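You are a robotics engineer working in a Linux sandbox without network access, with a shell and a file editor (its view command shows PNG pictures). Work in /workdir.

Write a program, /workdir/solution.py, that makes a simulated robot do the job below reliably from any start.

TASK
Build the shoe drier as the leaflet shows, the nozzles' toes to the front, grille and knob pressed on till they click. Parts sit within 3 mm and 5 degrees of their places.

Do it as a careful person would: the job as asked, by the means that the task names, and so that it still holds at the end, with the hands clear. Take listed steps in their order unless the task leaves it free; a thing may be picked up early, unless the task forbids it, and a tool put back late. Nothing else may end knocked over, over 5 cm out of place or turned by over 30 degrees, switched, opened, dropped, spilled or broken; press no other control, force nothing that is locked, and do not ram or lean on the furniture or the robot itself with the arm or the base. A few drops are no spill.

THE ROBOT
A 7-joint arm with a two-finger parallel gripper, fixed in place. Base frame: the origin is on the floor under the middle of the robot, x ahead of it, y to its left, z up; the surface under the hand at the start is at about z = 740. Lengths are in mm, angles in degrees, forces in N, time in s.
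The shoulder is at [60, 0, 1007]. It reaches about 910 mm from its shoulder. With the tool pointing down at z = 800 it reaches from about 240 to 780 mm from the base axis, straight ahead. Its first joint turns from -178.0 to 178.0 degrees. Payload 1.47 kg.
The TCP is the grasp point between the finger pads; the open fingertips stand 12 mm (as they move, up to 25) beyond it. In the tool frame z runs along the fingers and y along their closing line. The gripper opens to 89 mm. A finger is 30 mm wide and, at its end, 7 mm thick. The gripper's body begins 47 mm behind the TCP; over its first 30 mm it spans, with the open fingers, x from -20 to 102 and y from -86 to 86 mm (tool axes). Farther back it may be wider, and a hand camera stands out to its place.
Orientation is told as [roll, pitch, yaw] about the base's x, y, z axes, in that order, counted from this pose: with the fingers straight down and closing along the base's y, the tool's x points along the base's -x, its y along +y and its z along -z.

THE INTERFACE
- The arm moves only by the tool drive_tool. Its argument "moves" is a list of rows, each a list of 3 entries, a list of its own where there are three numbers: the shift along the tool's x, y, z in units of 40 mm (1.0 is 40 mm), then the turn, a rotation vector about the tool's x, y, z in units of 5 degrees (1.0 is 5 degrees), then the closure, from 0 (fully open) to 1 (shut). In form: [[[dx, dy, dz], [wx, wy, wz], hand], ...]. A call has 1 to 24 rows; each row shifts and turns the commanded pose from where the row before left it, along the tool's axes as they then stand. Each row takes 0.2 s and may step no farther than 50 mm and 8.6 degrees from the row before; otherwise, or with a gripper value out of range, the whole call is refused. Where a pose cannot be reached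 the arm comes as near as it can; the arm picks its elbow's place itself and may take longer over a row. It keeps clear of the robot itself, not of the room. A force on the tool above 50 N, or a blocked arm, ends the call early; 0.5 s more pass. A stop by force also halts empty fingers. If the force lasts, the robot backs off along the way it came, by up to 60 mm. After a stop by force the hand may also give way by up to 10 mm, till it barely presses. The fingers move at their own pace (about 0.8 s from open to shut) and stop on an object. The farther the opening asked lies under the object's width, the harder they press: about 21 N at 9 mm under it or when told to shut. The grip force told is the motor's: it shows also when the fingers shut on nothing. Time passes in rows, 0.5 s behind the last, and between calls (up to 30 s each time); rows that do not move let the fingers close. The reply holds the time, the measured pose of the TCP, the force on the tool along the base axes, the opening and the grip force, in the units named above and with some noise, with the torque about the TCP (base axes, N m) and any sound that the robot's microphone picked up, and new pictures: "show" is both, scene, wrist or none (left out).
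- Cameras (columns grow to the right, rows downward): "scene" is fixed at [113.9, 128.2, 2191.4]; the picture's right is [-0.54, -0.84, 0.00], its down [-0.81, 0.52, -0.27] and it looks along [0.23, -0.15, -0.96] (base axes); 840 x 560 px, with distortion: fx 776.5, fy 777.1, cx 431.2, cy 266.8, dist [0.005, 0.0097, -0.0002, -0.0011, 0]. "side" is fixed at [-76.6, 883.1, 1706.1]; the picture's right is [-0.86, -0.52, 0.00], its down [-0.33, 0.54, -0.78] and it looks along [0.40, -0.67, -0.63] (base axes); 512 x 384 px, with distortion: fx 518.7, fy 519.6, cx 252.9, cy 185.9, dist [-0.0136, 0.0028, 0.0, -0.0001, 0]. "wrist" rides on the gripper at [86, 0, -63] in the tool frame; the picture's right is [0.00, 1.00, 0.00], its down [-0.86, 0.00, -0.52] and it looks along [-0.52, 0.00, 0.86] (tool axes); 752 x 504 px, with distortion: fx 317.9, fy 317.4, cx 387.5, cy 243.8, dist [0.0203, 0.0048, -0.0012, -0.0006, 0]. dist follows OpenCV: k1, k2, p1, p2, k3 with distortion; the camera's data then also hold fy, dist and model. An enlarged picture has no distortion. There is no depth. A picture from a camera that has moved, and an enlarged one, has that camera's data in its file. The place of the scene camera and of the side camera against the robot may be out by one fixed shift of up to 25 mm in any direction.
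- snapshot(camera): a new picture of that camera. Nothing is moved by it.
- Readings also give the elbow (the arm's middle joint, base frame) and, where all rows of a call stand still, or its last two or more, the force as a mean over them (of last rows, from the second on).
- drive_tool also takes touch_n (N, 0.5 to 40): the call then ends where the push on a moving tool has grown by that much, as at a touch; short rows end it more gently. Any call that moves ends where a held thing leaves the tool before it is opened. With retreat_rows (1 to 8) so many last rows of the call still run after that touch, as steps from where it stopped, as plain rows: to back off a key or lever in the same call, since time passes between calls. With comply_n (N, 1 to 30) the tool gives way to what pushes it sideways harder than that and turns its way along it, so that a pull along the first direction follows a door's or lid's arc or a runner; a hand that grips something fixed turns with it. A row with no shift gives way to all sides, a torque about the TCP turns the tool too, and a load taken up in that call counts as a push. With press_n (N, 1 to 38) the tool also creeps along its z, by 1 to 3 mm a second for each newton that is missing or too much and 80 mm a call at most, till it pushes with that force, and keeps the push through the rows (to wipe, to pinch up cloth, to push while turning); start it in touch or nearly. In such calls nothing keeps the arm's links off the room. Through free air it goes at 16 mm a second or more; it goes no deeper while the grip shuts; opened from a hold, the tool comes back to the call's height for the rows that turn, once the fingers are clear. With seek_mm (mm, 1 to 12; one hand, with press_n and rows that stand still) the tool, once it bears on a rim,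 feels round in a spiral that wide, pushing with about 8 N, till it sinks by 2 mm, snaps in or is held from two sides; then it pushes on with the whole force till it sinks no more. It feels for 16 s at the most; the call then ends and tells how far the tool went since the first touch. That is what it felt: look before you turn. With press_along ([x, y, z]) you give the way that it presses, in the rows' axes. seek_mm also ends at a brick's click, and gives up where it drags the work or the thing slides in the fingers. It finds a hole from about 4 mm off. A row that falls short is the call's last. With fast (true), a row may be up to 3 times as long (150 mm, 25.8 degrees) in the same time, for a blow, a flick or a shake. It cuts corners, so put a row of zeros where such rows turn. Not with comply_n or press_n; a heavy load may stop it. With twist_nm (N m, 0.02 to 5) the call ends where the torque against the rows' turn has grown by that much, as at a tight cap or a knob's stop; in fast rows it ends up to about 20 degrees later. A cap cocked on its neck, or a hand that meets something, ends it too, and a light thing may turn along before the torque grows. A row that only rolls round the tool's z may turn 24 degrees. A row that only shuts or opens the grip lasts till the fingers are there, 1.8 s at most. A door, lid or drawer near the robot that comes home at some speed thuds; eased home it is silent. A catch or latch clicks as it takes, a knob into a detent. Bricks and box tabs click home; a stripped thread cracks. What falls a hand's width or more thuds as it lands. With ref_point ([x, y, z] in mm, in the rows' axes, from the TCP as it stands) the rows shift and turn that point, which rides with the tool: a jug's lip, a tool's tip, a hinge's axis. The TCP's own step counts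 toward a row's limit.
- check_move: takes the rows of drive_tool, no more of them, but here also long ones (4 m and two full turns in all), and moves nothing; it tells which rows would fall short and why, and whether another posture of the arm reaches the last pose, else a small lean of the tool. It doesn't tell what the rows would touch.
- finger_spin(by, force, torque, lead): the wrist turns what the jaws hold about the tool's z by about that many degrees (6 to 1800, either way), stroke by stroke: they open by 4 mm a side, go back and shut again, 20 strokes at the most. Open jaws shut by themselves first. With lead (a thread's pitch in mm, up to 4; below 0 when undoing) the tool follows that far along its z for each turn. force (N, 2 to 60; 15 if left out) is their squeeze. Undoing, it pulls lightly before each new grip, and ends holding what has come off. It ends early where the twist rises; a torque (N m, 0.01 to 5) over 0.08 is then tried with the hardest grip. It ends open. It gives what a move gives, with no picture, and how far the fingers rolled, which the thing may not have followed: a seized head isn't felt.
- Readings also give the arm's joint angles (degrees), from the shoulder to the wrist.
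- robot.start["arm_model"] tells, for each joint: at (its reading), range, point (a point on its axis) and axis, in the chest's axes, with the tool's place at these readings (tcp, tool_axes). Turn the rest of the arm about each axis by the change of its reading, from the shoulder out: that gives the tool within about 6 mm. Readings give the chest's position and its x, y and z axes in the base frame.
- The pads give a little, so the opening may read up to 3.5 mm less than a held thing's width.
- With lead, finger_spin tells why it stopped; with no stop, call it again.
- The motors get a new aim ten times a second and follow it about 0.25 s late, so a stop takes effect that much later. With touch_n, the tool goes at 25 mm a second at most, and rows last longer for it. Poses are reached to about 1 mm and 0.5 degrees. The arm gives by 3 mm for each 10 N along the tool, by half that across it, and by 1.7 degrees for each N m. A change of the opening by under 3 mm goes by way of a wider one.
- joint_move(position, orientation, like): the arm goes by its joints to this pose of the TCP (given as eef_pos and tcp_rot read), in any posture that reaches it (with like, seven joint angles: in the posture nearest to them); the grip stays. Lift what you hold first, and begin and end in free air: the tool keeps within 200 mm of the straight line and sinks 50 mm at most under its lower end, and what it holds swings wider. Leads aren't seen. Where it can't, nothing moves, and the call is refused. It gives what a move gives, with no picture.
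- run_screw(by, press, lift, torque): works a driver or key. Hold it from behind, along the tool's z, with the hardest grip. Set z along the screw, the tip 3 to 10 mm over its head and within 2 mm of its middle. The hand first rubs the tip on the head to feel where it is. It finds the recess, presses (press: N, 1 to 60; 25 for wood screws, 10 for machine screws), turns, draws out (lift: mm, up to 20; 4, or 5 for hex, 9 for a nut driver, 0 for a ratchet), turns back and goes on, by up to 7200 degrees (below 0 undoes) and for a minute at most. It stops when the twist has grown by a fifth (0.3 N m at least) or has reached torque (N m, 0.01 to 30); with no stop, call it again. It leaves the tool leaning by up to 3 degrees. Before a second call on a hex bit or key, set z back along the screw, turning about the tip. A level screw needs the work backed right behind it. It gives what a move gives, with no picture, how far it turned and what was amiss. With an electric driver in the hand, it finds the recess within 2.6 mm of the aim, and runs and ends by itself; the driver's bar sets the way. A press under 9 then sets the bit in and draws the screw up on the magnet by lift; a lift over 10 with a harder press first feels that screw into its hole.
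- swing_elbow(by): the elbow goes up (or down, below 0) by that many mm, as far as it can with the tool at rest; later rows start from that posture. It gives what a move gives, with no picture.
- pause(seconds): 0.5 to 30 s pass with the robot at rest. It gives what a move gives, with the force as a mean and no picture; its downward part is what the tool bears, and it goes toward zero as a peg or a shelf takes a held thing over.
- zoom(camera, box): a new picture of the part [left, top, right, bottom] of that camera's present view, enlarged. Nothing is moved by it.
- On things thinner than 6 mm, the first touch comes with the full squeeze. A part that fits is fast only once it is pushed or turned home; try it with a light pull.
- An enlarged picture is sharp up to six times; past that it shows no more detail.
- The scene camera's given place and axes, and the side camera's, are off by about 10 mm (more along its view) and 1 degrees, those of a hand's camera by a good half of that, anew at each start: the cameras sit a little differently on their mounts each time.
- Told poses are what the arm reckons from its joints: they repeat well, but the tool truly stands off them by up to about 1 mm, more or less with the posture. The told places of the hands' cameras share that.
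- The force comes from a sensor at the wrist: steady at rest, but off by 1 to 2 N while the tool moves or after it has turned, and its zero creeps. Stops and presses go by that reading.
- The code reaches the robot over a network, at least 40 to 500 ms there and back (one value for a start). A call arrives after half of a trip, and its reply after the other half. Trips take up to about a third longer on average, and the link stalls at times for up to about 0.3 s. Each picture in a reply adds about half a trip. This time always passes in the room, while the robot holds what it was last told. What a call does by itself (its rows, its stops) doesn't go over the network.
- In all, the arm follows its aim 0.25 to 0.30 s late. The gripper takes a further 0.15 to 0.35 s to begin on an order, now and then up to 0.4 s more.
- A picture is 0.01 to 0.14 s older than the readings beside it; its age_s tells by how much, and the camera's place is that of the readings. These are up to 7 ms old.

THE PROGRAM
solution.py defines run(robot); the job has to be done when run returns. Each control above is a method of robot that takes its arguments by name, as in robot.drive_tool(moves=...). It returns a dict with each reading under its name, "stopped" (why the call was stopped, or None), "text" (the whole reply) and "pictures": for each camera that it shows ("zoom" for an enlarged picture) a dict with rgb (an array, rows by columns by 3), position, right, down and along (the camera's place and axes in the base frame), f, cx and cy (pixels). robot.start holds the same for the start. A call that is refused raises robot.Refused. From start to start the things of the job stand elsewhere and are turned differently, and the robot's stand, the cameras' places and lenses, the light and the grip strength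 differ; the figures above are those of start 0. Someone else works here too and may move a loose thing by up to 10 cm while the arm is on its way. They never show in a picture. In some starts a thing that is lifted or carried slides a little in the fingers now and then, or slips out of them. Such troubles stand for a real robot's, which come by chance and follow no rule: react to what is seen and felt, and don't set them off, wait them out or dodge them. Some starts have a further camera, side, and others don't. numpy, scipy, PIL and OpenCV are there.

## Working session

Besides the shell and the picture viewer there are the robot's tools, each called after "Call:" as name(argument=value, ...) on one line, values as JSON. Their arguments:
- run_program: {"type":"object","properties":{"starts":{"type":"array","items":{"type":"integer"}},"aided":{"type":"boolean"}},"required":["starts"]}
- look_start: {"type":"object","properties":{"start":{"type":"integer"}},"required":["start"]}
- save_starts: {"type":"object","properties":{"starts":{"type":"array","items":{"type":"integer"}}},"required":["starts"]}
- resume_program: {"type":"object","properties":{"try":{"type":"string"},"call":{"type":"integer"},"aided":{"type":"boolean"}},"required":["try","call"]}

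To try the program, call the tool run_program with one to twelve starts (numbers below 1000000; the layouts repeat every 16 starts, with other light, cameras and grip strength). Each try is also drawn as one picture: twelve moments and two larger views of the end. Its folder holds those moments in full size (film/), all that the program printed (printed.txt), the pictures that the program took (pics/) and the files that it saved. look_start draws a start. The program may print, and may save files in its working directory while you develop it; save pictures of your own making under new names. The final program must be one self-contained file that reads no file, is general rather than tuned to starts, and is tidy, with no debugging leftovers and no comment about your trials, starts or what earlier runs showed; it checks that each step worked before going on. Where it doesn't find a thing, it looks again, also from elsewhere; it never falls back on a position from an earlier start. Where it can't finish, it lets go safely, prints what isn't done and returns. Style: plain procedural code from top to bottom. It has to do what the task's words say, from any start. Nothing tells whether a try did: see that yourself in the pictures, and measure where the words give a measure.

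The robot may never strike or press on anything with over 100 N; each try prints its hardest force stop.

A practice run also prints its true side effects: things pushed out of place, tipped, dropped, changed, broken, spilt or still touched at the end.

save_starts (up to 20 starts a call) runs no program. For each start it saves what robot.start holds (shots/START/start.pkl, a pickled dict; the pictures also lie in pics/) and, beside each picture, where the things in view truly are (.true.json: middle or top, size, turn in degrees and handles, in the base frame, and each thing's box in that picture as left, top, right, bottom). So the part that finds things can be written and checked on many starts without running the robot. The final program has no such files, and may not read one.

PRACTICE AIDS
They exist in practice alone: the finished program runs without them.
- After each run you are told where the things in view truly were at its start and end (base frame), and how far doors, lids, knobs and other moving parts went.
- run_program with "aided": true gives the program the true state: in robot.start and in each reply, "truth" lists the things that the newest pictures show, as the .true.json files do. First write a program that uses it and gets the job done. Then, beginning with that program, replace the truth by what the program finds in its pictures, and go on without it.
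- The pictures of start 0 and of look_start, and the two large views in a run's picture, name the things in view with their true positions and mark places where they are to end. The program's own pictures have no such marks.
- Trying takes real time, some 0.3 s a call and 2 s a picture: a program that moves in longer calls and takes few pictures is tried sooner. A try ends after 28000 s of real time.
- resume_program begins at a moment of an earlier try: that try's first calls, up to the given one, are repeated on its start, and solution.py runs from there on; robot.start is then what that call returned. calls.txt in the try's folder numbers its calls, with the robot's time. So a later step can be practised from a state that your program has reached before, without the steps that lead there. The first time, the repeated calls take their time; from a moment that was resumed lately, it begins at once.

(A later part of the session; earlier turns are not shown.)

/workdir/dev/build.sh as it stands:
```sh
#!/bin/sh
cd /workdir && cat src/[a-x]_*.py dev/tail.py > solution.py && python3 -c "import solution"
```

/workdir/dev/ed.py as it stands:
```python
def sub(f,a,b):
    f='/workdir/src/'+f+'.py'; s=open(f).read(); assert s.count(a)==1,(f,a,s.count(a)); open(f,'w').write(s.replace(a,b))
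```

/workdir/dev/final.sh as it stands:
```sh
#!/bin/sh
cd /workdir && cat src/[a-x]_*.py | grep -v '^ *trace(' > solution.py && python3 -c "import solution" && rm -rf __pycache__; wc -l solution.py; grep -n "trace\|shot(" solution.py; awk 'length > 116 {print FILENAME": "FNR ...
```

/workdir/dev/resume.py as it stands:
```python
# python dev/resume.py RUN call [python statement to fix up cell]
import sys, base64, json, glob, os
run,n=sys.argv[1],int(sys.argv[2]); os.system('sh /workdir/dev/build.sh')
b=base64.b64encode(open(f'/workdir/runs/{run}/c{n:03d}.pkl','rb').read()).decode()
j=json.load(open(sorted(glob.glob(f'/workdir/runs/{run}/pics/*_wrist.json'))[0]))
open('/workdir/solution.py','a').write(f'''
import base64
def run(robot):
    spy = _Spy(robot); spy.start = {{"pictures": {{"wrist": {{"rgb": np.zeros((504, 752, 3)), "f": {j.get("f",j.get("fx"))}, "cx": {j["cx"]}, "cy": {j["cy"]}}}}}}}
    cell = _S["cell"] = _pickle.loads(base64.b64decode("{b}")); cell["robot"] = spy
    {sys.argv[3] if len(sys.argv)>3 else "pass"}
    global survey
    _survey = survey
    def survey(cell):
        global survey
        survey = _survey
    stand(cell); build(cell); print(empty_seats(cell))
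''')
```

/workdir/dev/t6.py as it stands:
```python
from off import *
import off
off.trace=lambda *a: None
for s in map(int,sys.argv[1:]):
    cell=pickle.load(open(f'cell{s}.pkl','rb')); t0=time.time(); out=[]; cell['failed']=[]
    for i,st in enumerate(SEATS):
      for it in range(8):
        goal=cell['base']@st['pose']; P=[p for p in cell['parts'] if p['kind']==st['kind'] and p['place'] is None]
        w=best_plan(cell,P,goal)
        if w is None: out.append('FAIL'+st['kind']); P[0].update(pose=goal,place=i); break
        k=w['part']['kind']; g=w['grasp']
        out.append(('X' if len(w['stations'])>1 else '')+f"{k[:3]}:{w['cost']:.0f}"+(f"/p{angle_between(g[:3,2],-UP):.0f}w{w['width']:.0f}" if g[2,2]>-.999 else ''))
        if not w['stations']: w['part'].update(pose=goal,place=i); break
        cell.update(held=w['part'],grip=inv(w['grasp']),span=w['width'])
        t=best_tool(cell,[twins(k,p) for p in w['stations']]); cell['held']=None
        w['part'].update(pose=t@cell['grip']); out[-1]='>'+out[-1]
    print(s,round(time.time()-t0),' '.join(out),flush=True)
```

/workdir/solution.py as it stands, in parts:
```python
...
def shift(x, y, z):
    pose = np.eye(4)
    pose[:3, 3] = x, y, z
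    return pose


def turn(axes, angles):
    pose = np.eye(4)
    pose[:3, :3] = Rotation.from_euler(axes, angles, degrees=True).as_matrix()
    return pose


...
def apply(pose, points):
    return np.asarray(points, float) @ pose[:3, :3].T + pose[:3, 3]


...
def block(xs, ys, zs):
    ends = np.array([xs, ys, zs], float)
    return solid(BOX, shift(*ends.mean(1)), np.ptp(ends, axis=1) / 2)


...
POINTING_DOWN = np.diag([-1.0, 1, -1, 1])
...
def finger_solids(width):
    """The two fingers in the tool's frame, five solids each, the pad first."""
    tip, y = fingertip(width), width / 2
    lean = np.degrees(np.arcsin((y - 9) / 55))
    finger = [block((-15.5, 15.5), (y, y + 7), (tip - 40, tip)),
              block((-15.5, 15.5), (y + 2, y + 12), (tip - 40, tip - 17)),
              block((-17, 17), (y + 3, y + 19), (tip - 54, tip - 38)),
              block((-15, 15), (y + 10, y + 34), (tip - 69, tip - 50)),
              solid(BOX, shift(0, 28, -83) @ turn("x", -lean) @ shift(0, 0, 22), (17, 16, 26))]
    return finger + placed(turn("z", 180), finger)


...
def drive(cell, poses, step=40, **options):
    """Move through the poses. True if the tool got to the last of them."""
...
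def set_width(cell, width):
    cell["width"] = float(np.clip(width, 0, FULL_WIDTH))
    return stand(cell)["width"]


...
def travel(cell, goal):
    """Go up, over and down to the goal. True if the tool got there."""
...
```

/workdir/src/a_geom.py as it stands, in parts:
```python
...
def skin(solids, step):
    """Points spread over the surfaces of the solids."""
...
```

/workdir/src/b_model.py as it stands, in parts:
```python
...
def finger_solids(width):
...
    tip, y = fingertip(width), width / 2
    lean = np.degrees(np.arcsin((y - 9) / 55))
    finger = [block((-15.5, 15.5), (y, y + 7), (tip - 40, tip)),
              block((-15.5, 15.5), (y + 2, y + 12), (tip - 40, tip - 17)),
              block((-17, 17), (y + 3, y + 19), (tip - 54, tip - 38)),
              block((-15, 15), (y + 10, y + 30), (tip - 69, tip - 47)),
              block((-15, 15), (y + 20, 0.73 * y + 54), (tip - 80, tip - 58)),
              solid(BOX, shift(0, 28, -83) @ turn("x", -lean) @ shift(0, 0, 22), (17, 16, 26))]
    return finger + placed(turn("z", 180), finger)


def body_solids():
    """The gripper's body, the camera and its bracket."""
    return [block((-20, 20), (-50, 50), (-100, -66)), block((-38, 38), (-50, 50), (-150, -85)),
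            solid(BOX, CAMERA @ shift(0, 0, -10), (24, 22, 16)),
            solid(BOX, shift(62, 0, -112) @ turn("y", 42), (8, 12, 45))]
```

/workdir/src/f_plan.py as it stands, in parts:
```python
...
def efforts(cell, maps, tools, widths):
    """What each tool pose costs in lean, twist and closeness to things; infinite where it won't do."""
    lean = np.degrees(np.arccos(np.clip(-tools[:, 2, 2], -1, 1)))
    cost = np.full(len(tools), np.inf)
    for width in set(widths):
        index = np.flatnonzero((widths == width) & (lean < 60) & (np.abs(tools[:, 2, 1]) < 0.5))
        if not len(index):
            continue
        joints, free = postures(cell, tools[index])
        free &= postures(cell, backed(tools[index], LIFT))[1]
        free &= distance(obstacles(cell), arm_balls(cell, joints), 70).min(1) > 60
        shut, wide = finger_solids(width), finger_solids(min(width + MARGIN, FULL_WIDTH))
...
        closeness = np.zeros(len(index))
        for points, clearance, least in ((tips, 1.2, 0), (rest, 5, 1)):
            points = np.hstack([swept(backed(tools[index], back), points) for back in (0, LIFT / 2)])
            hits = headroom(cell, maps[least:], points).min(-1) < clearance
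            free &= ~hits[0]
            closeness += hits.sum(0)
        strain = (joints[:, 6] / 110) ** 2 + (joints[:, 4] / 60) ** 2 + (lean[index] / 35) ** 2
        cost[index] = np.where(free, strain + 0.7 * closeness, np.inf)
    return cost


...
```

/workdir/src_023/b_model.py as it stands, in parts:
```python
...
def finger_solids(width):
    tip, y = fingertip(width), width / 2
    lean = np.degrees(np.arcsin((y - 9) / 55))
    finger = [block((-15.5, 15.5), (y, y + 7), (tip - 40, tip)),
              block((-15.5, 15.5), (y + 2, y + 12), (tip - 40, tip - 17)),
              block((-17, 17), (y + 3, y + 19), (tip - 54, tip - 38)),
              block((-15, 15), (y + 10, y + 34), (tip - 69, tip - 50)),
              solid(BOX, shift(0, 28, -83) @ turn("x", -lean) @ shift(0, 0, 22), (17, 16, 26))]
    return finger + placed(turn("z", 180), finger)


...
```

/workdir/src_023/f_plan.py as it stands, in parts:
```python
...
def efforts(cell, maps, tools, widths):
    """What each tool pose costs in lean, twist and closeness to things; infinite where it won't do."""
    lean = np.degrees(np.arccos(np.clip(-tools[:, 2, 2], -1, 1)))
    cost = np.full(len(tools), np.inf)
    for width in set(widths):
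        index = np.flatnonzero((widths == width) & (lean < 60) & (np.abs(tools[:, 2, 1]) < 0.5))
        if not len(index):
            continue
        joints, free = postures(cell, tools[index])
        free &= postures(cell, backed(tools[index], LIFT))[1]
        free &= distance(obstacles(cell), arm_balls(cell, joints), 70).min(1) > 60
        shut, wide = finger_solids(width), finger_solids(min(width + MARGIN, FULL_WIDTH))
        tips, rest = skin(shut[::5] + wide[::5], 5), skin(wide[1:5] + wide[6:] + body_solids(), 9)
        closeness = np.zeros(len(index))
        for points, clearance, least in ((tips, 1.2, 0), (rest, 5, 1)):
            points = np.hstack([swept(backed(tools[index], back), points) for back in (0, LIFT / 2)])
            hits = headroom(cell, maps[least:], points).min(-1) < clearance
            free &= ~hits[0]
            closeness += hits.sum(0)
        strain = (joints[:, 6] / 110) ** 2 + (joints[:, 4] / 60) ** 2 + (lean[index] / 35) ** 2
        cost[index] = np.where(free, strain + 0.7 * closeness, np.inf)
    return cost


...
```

```bash
cd /workdir && cp dev/final_024.py solution.py && cat runs/031_start53/printed.txt
```

```text
True [ 0.01 -1.   -0.01]
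tube at x 44 y 0 behind 46.1 model 86.0 TOUCH
tube at x 57 y 1 behind 90.6 model 63.0 TOUCH
tube at x 73 y 1 behind 68.4 model 54.0 TOUCH
tube at x 89 y 2 behind 74.5 model 47.0 TOUCH
tube at x 103 y 0 behind 70.9 model 48.0 TOUCH
tube at x 119 y -0 behind 77.5 model 47.0 TOUCH
tube at x 129 y 1 behind 103.9 model 62.0 free
tube at x 138 y 0 behind 103.4 model -1 free
tube at x 44 y -34 behind 46.3 model 86.0 TOUCH
tube at x 58 y -35 behind 103.6 model 66.0 free
tube at x 73 y -35 behind 105.2 model 57.0 free
tube at x 88 y -35 behind 103.5 model 48.0 free
tube at x 104 y -34 behind 105.7 model 48.0 free
tube at x 118 y -35 behind 105.1 model 53.0 free
tube at x 128 y -35 behind 105.4 model 70.0 free
tube at x 138 y -35 behind 104.9 model -1 free
tube at x 44 y -50 behind 65.0 model 86.0 free
tube at x 57 y -50 behind 105.7 model -1 free
tube at x 74 y -49 behind 102.9 model -1 free
tube at x 88 y -51 behind 104.9 model -1 free
tube at x 103 y -51 behind 102.6 model -1 free
tube at x 118 y -51 behind 106.6 model -1 free
tube at x 128 y -51 behind 105.1 model -1 free
tube at x 138 y -50 behind 104.4 model -1 free
tube at x 44 y -64 behind 65.1 model 86.0 free
tube at x 58 y -65 behind 105.4 model -1 free
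tube at x 73 y -65 behind 104.2 model -1 free
tube at x 88 y -65 behind 105.2 model -1 free
tube at x 103 y -65 behind 103.4 model -1 free
tube at x 118 y -65 behind 103.1 model -1 free
tube at x 129 y -64 behind 106.7 model -1 free
tube at x 139 y -64 behind 102.9 model -1 free
tube at x 45 y -80 behind 64.6 model -1 free
tube at x 58 y -80 behind 105.6 model -1 free
tube at x 73 y -80 behind 106.1 model -1 free
tube at x 88 y -79 behind 105.9 model -1 free
tube at x 103 y -80 behind 105.6 model -1 free
tube at x 118 y -80 behind 106.2 model -1 free
tube at x 127 y -80 behind 105.1 model -1 free
tube at x 138 y -80 behind 105.9 model -1 free
True [-0.  1. -0.]
tube at x -45 y -0 behind 63.4 model 86.0 free
tube at x -58 y -1 behind 81.2 model -1 TOUCH
tube at x -44 y 34 behind 65.3 model 86.0 free
tube at x -59 y 35 behind 104.6 model -1 free
tube at x -44 y 51 behind 63.0 model 86.0 free
tube at x -58 y 50 behind 105.0 model -1 free
tube at x -44 y 66 behind 64.6 model 86.0 free
tube at x -59 y 65 behind 105.1 model -1 free
tube at x -44 y 80 behind 64.6 model -1 free
tube at x -58 y 80 behind 103.4 model -1 free
[12, 13, 14, 15, 16, 17, 18]
```

```bash
cd /workdir && python dev/resume.py 023_start53 412 && cat >> solution.py <<'E'

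def build(cell):
    B = cell["base"]
    def at(dx, d, behind, yaw):
        return B @ shift(-45 - dx, 110 + d, 138 - behind) @ turn("z", yaw) @ POINTING_DOWN
    set_width(cell, 48)
    for yaw, spots in ((90, [(38,0),(48,0),(51,0),(54,0),(38,35),(38,42),(38,50),(38,60),(44,42),(50,20),(50,28),(50,35),(44,-20),(44,-34),(50,-28),(44,-42)]),
                       (-90, [(38,0),(38,35),(58,15),(58,25),(61,0),(64,0),(68,0),(0,95),(40,85),(30,80),(45,80)])):
        print(travel(cell, at(0, 70, -60, yaw)), cell["tool"][:3, 0])
        for d, dx in spots:
            deep = 108 if d > 57 or dx > 75 else 52 if d < 43 else 64
            drive(cell, [at(dx, d, -30, yaw), at(dx, d, 15, yaw)], step=15)
            ok = drive(cell, [at(dx, d, deep, yaw)], step=2.5, touch_n=4)
            q = apply(inv(cell["tool"]) @ B, (-45, 110, 138))
            print(f"tube at x {q[0]:.0f} y {q[1]:.0f} behind {-q[2]:.1f} {'free' if ok else 'TOUCH'}")
            drive(cell, [at(dx, d, -30, yaw)], step=15)
        drive(cell, [at(0, 100, -80, yaw)], step=15)
E
```

```text
(no output)
```

Call:
resume_program(try="023_start53", call=412)

```text
start 53: the program ran to its end; ended at 960 s after 100 calls; force stops 0; side effects: none; picture: runs/032_start53/film.png
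truly, at the start (base frame, mm): drip collar middle [338.0, 409.0, 748.0], turned 131.0 degrees; air tube middle [524.0, 348.0, 792.0], turned 67.0 degrees; nozzle middle [350.0, -275.0, 784.0], turned -90.0 degrees; drip collar middle [336.0, 234.0, 758.0], turned 110.0 degrees; air tube middle [607.0, 297.0, 792.0], turned 83.0 degrees; nozzle middle [350.0, -385.0, 784.0], turned -90.0 degrees; drip collar middle [431.0, 364.0, 757.0], turned -131.0 degrees; air tube middle [513.0, 254.0, 792.0], turned 178.0 degrees; riser tube middle [575.0, -309.0, 782.0], turned 24.0 degrees; nozzle middle [465.0, -275.0, 784.0], turned -90.0 degrees; drip collar middle [436.0, 196.0, 758.0], turned 32.0 degrees; air tube middle [534.0, 140.0, 792.0], turned -43.0 degrees; riser tube middle [644.0, -376.0, 772.0], turned 1.0 degrees; nozzle middle [465.0, -385.0, 784.0], turned -90.0 degrees; charcoal cartridge middle [285.0, 136.0, 772.0], turned 176.0 degrees; charcoal cartridge middle [540.0, -413.0, 772.0], turned 160.0 degrees
truly, at the end (base frame, mm): drip collar middle [547.0, 60.0, 803.0], turned 117.0 degrees; air tube middle [458.0, 60.0, 845.0], turned 53.0 degrees; nozzle middle [350.0, -275.0, 784.0], turned -90.0 degrees; drip collar middle [547.0, -160.0, 803.0], turned 35.0 degrees; air tube middle [547.0, -160.0, 845.0], turned 38.0 degrees; nozzle middle [350.0, -385.0, 784.0], turned -90.0 degrees; drip collar middle [457.0, -160.0, 803.0], turned 136.0 degrees; air tube middle [548.0, 60.0, 845.0], turned 148.0 degrees; riser tube middle [575.0, -309.0, 782.0], turned 24.0 degrees; nozzle middle [465.0, -275.0, 784.0], turned -90.0 degrees; drip collar middle [458.0, 60.0, 803.0], turned 17.0 degrees; air tube middle [457.0, -160.0, 845.0], turned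 -135.0 degrees; riser tube middle [644.0, -376.0, 772.0], turned 1.0 degrees; nozzle middle [465.0, -385.0, 784.0], turned -90.0 degrees; charcoal cartridge middle [466.0, -4.0, 817.0], turned 147.0 degrees; charcoal cartridge middle [466.0, -96.0, 817.0], turned -163.0 degrees
True [ 0. -1.  0.]
tube at x 38 y -1 behind 46.2 TOUCH
tube at x 48 y 0 behind 64.5 free
tube at x 51 y 0 behind 62.6 free
tube at x 55 y -0 behind 64.3 free
tube at x 38 y -35 behind 46.2 TOUCH
tube at x 38 y -42 behind 46.2 TOUCH
tube at x 38 y -50 behind 46.2 TOUCH
tube at x 38 y -61 behind 52.1 free
tube at x 45 y -42 behind 46.4 TOUCH
tube at x 49 y -20 behind 63.1 free
tube at x 50 y -29 behind 62.7 free
tube at x 50 y -36 behind 62.7 free
tube at x 44 y 20 behind 46.0 TOUCH
tube at x 44 y 34 behind 46.4 TOUCH
tube at x 50 y 28 behind 64.9 free
tube at x 44 y 43 behind 46.1 TOUCH
True [-0.  1.  0.]
tube at x -38 y -0 behind 50.9 free
tube at x -39 y 35 behind 51.1 free
tube at x -57 y 16 behind 81.5 TOUCH
tube at x -58 y 26 behind 81.4 TOUCH
tube at x -61 y -1 behind 81.4 TOUCH
tube at x -64 y 0 behind 81.1 TOUCH
tube at x -67 y 0 behind 81.4 TOUCH
tube at x 1 y 95 behind 109.1 free
tube at x -40 y 85 behind 108.5 free
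tube at x -29 y 80 behind 107.7 free
tube at x -44 y 80 behind 105.4 free
[12, 13, 14, 15, 16, 17, 18]
```

```bash
cd /workdir && cp dev/final_024.py solution.py && md5sum solution.py
```

```text
46646355b4df6093f20c65395f9307d3  solution.py
```

```bash
cd /workdir && python dev/resume.py 023_start53 412 && cat >> solution.py <<'E'

def build(cell):
    B = cell["base"]
    def at(dx, d, behind, yaw):
        return B @ shift(-45 - dx, 110 + d, 138 - behind) @ turn("z", yaw) @ POINTING_DOWN
    set_width(cell, 48)
    for yaw, spots in ((-90, [(72,0),(77,0),(82,0),(88,0),(95,0),(105,0),(120,0),(62,-15),(62,-25),(62,-35),(62,-50),(62,30),(70,30),(70,-30)]),):
        print(travel(cell, at(0, 70, -60, yaw)), cell["tool"][:3, 0])
        for d, dx in spots:
            drive(cell, [at(dx, d, 15, yaw), at(dx, d, 45, yaw)], step=15)
            ok = drive(cell, [at(dx, d, 108, yaw)], step=2.5, touch_n=4)
            q = apply(inv(cell["tool"]) @ B, (-45, 110, 138))
            print(f"tube at x {q[0]:.0f} y {q[1]:.0f} behind {-q[2]:.1f} {'free' if ok else 'TOUCH'}")
            drive(cell, [at(dx, d, 15, yaw)], step=15)
        drive(cell, [at(0, 100, -80, yaw)], step=15)
E
```

```text
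(no output)
```

Call:
resume_program(try="023_start53", call=412)

```text
start 53: the program ran to its end; ended at 821 s after 58 calls; force stops 0; side effects: none; picture: runs/033_start53/film.png
truly, at the start (base frame, mm): drip collar middle [338.0, 409.0, 748.0], turned 131.0 degrees; air tube middle [524.0, 348.0, 792.0], turned 67.0 degrees; nozzle middle [350.0, -275.0, 784.0], turned -90.0 degrees; drip collar middle [336.0, 234.0, 758.0], turned 110.0 degrees; air tube middle [607.0, 297.0, 792.0], turned 83.0 degrees; nozzle middle [350.0, -385.0, 784.0], turned -90.0 degrees; drip collar middle [431.0, 364.0, 757.0], turned -131.0 degrees; air tube middle [513.0, 254.0, 792.0], turned 178.0 degrees; riser tube middle [575.0, -309.0, 782.0], turned 24.0 degrees; nozzle middle [465.0, -275.0, 784.0], turned -90.0 degrees; drip collar middle [436.0, 196.0, 758.0], turned 32.0 degrees; air tube middle [534.0, 140.0, 792.0], turned -43.0 degrees; riser tube middle [644.0, -376.0, 772.0], turned 1.0 degrees; nozzle middle [465.0, -385.0, 784.0], turned -90.0 degrees; charcoal cartridge middle [285.0, 136.0, 772.0], turned 176.0 degrees; charcoal cartridge middle [540.0, -413.0, 772.0], turned 160.0 degrees
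truly, at the end (base frame, mm): drip collar middle [547.0, 60.0, 803.0], turned 117.0 degrees; air tube middle [458.0, 60.0, 845.0], turned 53.0 degrees; nozzle middle [350.0, -275.0, 784.0], turned -90.0 degrees; drip collar middle [547.0, -160.0, 803.0], turned 35.0 degrees; air tube middle [547.0, -160.0, 845.0], turned 38.0 degrees; nozzle middle [350.0, -385.0, 784.0], turned -90.0 degrees; drip collar middle [457.0, -160.0, 803.0], turned 136.0 degrees; air tube middle [548.0, 60.0, 845.0], turned 148.0 degrees; riser tube middle [575.0, -309.0, 782.0], turned 24.0 degrees; nozzle middle [465.0, -275.0, 784.0], turned -90.0 degrees; drip collar middle [458.0, 60.0, 803.0], turned 17.0 degrees; air tube middle [457.0, -160.0, 845.0], turned -135.0 degrees; riser tube middle [644.0, -376.0, 772.0], turned 1.0 degrees; nozzle middle [465.0, -385.0, 784.0], turned -90.0 degrees; charcoal cartridge middle [466.0, -4.0, 817.0], turned 147.0 degrees; charcoal cartridge middle [466.0, -96.0, 817.0], turned -163.0 degrees
True [0. 1. 0.]
tube at x -71 y -1 behind 81.4 TOUCH
tube at x -77 y -0 behind 107.3 free
tube at x -82 y 0 behind 107.0 free
tube at x -87 y 1 behind 107.7 free
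tube at x -95 y -1 behind 107.1 free
tube at x -105 y -0 behind 107.5 free
tube at x -121 y -0 behind 106.6 free
tube at x -62 y -16 behind 81.1 TOUCH
tube at x -62 y -25 behind 81.3 TOUCH
tube at x -63 y -34 behind 107.5 free
tube at x -62 y -50 behind 108.4 free
tube at x -62 y 29 behind 81.4 TOUCH
tube at x -70 y 29 behind 107.8 free
tube at x -70 y -30 behind 106.9 free
[12, 13, 14, 15, 16, 17, 18]
```

```bash
cd /workdir && cp dev/final_024.py solution.py && md5sum solution.py
```

```text
46646355b4df6093f20c65395f9307d3  solution.py
```

```bash
cd /workdir/dev && python - <<'E'
from ed import sub
sub('b_model','''    """The gripper's body, the camera and its bracket."""
    return [block((-20, 20), (-50, 50), (-100, -66)), block((-38, 38), (-50, 50), (-150, -85)),
''','''    """The gripper's body, the camera and its bracket."""
    return [block((-20, 29), (-38, 38), (-85, -46)), block((-20, 20), (-50, 50), (-85, -66)),
            block((-38, 38), (-50, 50), (-150, -85)), block((-57, -38), (-14, 14), (-150, -81)),
''')
E
head -20 off.py; nproc
cd /workdir && cp dev/final_024.py solution.py; cd dev
(for g in "0 1 2 3" "4 5 6 7" "8 9 10 11" "12 13 14 15"; do timeout 550 python t6.py $g > /tmp/t6_new_${g%% *}.txt 2>&1 & done; wait); cat /tmp/t6_new_0.txt /tmp/t6_new_4.txt /tmp/t6_new_8.txt /tmp/t6_new_12.txt
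```

```text
from util import *
import time, os
for f in sorted(glob.glob('/workdir/src/[a-x]_*.py')): exec(compile(open(f).read(),f,'exec'))
SURVEYS={int(d.split('start')[1])%16:d for d in sorted(glob.glob('/workdir/runs/00[67]_start*'))}
def survey_data(s):
    d=SURVEYS[s]; cell=pickle.load(open(d+'/cell.pkl','rb'))
    views=[as_view(cell,load(f),89) for f in sorted(glob.glob(d+'/pics/*_zoom.png'))[-10:]]
    return cell,views
NAMES={'drip collar':'collar','air tube':'air tube','riser tube':'riser','nozzle':'nozzle','charcoal cartridge':'cartridge'}
def draw(view, items, scale=1, others=()):
    im=np.clip(view['image'][:,:,::-1],0,255).astype(np.uint8)
    im=cv2.resize(im,None,fx=scale,fy=scale,interpolation=cv2.INTER_CUBIC)
    for kind,pose in items:
        _,px,n=visible_edges(kind,pose,view,list(view['fingers'])+list(others))
        g=edge_gaps(view,px,n)
        for p,gg in zip(px,g): cv2.circle(im,tuple(np.round(((p+.5)*scale-.5)*16).astype(int).tolist()),12,(0,255,0) if gg<1.5 else (0,0,255),-1,cv2.LINE_AA,4)
    return im
def state(run,n):
    run=run if run.startswith('/') else '/workdir/runs/'+run
    C=sorted(glob.glob(run+'/c[0-9]*.pkl')); Z=sorted(glob.glob(run+'/pics/*_zoom.png'),key=lambda f:int(os.path.basename(f).split('_')[0]))
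2
0 39 fil:1 gri:4 car:0 car:0 kno:1 col:2 col:2 col:4/p12w54 col:4/p24w54 air:8/p55w36 air:0 air:0 air:0 ris:0 ris:1/p12w36 noz:0 noz:0 noz:0 noz:0
1 44 fil:2/p12w61 gri:3 car:0 car:0 kno:1 col:2 col:2/p12w54 col:4/p24w54 col:5/p12w54 air:0 air:0 air:0 air:1/p12w36 ris:0 ris:0 noz:0 noz:0 noz:0 noz:0
2 82 >Xfil:3/p23w40 fil:2/p12w39 gri:3 car:0 car:2/p12w21 kno:1 col:1 col:1 col:4/p24w54 col:6/p35w54 air:0 air:0 air:0 air:1/p12w36 ris:0 ris:0 noz:0 noz:0 noz:2/p12w36 >noz:23/p90w63 >noz:12/p49w75 noz:0
3 30 fil:1 gri:4/p12w76 car:0 car:1 kno:1 col:1 col:1 col:2 col:2/p12w54 air:0 air:0 air:0 air:0 ris:0 ris:6/p55w36 noz:0 noz:0 noz:0 noz:1
4 38 fil:1 gri:3 car:0 car:0 kno:1 col:2 col:1 col:2/p12w54 col:2 air:0 air:0 air:7/p35w36 air:0 ris:0 ris:0 noz:0 noz:0 noz:0 noz:0
5 43 fil:2 gri:4 car:0 car:0 kno:1 col:2 col:1 col:2 col:3/p12w54 air:0 air:0 air:0 air:0 ris:0 ris:0 noz:0 noz:0 noz:0 noz:0
6 44 fil:1 gri:3 car:0 car:0 kno:1 col:1 col:1 col:2 col:2 air:0 air:0 air:0 air:1/p12w36 ris:0 ris:7/p55w36 noz:0 noz:0 noz:0 noz:2/p12w36
7 58 fil:1 gri:4 car:0 car:0 kno:1 col:1 col:2/p12w54 col:3/p12w54 col:5/p24w54 air:0 air:0 air:0 air:2/p24w36 ris:0 >ris:11/p125w36 ris:5/p55w36 noz:0 noz:0 noz:1/p12w36 noz:1
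8 40 fil:2/p12w61 gri:3 car:0 car:0 kno:1 col:1 col:2 col:2 col:2/p12w54 air:0 air:0 air:0 air:0 ris:0 ris:0 noz:0 noz:0 noz:0 noz:0
9 44 fil:1 gri:4 car:0 car:0 kno:1 col:1 col:1 col:2 col:2 air:0 air:0 air:0 air:0 ris:0 ris:0 noz:0 noz:0 noz:0 noz:0
10 43 fil:1 gri:4 car:0 car:1 kno:1 col:1 col:1 col:2 col:2 air:0 air:0 air:0 air:1 ris:1/p12w36 ris:6/p55w36 noz:0 noz:0 noz:0 noz:0
11 46 fil:1/p12w39 gri:3 car:0 car:0 kno:1 col:1 col:1 col:2 col:2 air:5/p45w36 air:7/p55w36 air:0 air:0 ris:0 ris:0 noz:0 noz:0 noz:0 noz:1
12 55 fil:2 gri:3 car:0 car:0 kno:1 col:1 col:1 col:2 col:2 air:0 air:0 air:1/p12w36 air:1/p12w36 ris:0 >ris:12/p110w36 ris:5/p35w36 noz:0 noz:0 noz:0 noz:0
13 42 fil:1 gri:3 car:0 car:1/p12w21 kno:1 col:1 col:1 col:2 col:4/p24w54 air:0 air:0 air:0 air:0 ris:0 ris:0 noz:0 noz:0 noz:0 noz:0
14 45 fil:1 gri:4 car:0 car:0 kno:1 col:1 col:2/p12w54 col:2/p12w54 col:3/p12w54 air:8/p125w36 air:0 air:0 air:0 ris:1/p12w36 ris:1/p12w36 noz:0 noz:0 noz:0 noz:0
15 42 fil:5/p24w39 gri:3 car:0 car:0 kno:1 col:1 col:1 col:2 col:7/p24w54 air:7/p35w36 air:0 air:0 air:0 ris:0 ris:0 noz:0 noz:0 noz:0 noz:0
```

```bash
cd /workdir && rm -rf src_024 && cp -r src src_024 && python - <<'E'
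import re
def sub(f,a,b):
    f='/workdir/src_024/'+f+'.py'; s=open(f).read(); assert s.count(a)==1,(f,a); open(f,'w').write(s.replace(a,b))
sub('b_model','six solids each','five solids each')
sub('b_model','''              block((-15, 15), (y + 10, y + 30), (tip - 69, tip - 47)),
              block((-15, 15), (y + 20, 0.73 * y + 54), (tip - 80, tip - 58)),
''','''              block((-15, 15), (y + 10, y + 34), (tip - 69, tip - 50)),
''')
sub('f_plan','skin(shut[::6] + wide[::6], 5), skin(wide[1:6] + wide[7:] + body_solids(), 9)','skin(shut[::5] + wide[::5], 5), skin(wide[1:5] + wide[6:] + body_solids(), 9)')
sub('b_model','''    return [block((-20, 29), (-38, 38), (-85, -46)), block((-20, 20), (-50, 50), (-85, -66)),
            block((-38, 38), (-50, 50), (-150, -85)), block((-57, -38), (-14, 14), (-150, -81)),
''','''    return [block((-20, 20), (-50, 50), (-100, -66)), block((-38, 38), (-50, 50), (-150, -85)),
''')
E
cat src_024/[a-x]_*.py | grep -v '^ *trace(' | md5sum
cd dev && sed 's#/workdir/src/#/workdir/src_024/#' off.py > off_old.py && sed 's/from off import/from off_old import/; s/^import off$/import off_old as off/' t6.py > t6_old.py
(for g in "0 1 2 3 4 5 6 7" "8 9 10 11 12 13 14 15"; do timeout 560 python t6_old.py $g > /tmp/t6_old_${g%% *}.txt 2>&1 & done; wait); cat /tmp/t6_old_0.txt /tmp/t6_old_8.txt
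```

```text
46646355b4df6093f20c65395f9307d3  -
0 22 fil:1 gri:4 car:0 car:0 kno:1 col:2 col:2 col:4/p12w54 col:4/p24w54 air:8/p45w36 air:0 air:0 air:0 ris:0 ris:1/p12w36 noz:0 noz:0 noz:0 noz:0
1 18 fil:2/p12w61 gri:3 car:0 car:0 kno:1 col:2 col:2 col:4/p24w54 col:5/p12w54 air:0 air:0 air:0 air:1/p12w36 ris:0 ris:0 noz:0 noz:0 noz:0 noz:0
2 34 >Xfil:2/p23w40 fil:2/p12w39 gri:3 car:0 car:2/p12w21 kno:1 col:1 col:1 col:4/p24w54 col:6/p35w54 air:0 air:0 air:0 air:1/p12w36 ris:0 ris:0 noz:0 noz:0 noz:2/p12w36 >noz:23/p90w63 >noz:12/p49w75 noz:0
3 19 fil:1 gri:4/p12w76 car:0 car:1 kno:1 col:1 col:1 col:2 col:2/p12w54 air:0 air:0 air:0 air:0 ris:0 ris:6/p55w36 noz:0 noz:0 noz:0 noz:1
4 18 fil:1 gri:3 car:0 car:0 kno:1 col:1 col:1 col:2/p12w54 col:2 air:8/p55w36 air:0 air:0 air:0 ris:0 ris:0 noz:0 noz:0 noz:0 noz:0
5 19 fil:2 gri:4 car:0 car:0 kno:1 col:2 col:1 col:2 col:3/p12w54 air:0 air:0 air:0 air:0 ris:0 ris:0 noz:0 noz:0 noz:0 noz:0
6 18 fil:1 gri:3 car:0 car:0 kno:1 col:1 col:1 col:2 col:2 air:0 air:0 air:0 air:1/p12w36 ris:0 ris:7/p55w36 noz:0 noz:0 noz:0 noz:2/p12w36
7 26 fil:1 gri:4 car:0 car:0 kno:1 col:1 col:2 col:2/p12w54 col:4/p24w54 air:0 air:0 air:0 air:2/p24w36 ris:0 >ris:11/p125w36 ris:5/p55w36 noz:0 noz:0 noz:1/p12w36 noz:1
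8 22 fil:1/p12w39 gri:3 car:0 car:0 kno:1 col:1 col:2 col:2 col:2/p12w54 air:0 air:0 air:0 air:0 ris:0 ris:0 noz:0 noz:0 noz:0 noz:0
9 18 fil:1 gri:4 car:0 car:0 kno:1 col:1 col:1 col:2 col:2 air:0 air:0 air:0 air:0 ris:0 ris:0 noz:0 noz:0 noz:0 noz:0
10 18 fil:1 gri:4 car:0 car:1 kno:1 col:1 col:1 col:2 col:2 air:0 air:0 air:0 air:1 ris:1/p12w36 ris:6/p55w36 noz:0 noz:0 noz:0 noz:0
11 19 fil:1 gri:3 car:0 car:0 kno:1 col:1 col:1 col:2 col:2 air:5/p45w36 air:6/p55w36 air:0 air:0 ris:0 ris:0 noz:0 noz:0 noz:0 noz:1
12 25 fil:2 gri:3 car:0 car:0 kno:1 col:1 col:1 col:2 col:2 air:0 air:0 air:1/p12w36 air:1/p12w36 ris:0 >ris:11/p90w36 ris:6/p55w36 noz:0 noz:0 noz:0 noz:0
13 18 fil:1 gri:3 car:0 car:1/p12w21 kno:1 col:1 col:1 col:2 col:4/p24w54 air:0 air:0 air:0 air:0 ris:0 ris:0 noz:0 noz:0 noz:0 noz:0
14 18 fil:1 gri:4 car:0 car:0 kno:1 col:1 col:2/p12w54 col:2/p12w54 col:3/p12w54 air:8/p125w36 air:0 air:0 air:0 ris:1/p12w36 ris:1/p12w36 noz:0 noz:0 noz:0 noz:0
15 19 fil:5/p24w39 gri:3 car:0 car:0 kno:1 col:1 col:1 col:2 col:7/p24w54 air:7/p35w36 air:0 air:0 air:0 ris:0 ris:0 noz:0 noz:0 noz:0 noz:0
```

```bash
cd /workdir && sh dev/final.sh && python dev/lint.py; md5sum solution.py; cp solution.py dev/final_034.py; diff dev/final_024.py solution.py
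```

```text
1726 solution.py
unused top: ['run']
no doc: ['circle', 'line']
96670f0cb23f4d1dc6c64791cf63ce4b  solution.py
300c300
<     """The two fingers in the tool's frame, five solids each, the pad first."""
---
>     """The two fingers in the tool's frame, six solids each, the pad first."""
306c306,307
<               block((-15, 15), (y + 10, y + 34), (tip - 69, tip - 50)),
---
>               block((-15, 15), (y + 10, y + 30), (tip - 69, tip - 47)),
>               block((-15, 15), (y + 20, 0.73 * y + 54), (tip - 80, tip - 58)),
313c314,315
<     return [block((-20, 20), (-50, 50), (-100, -66)), block((-38, 38), (-50, 50), (-150, -85)),
---
>     return [block((-20, 29), (-38, 38), (-85, -46)), block((-20, 20), (-50, 50), (-85, -66)),
>             block((-38, 38), (-50, 50), (-150, -85)), block((-57, -38), (-14, 14), (-150, -81)),
1186c1188
<         tips, rest = skin(shut[::5] + wide[::5], 5), skin(wide[1:5] + wide[6:] + body_solids(), 9)
---
>         tips, rest = skin(shut[::6] + wide[::6], 5), skin(wide[1:6] + wide[7:] + body_solids(), 9)
```

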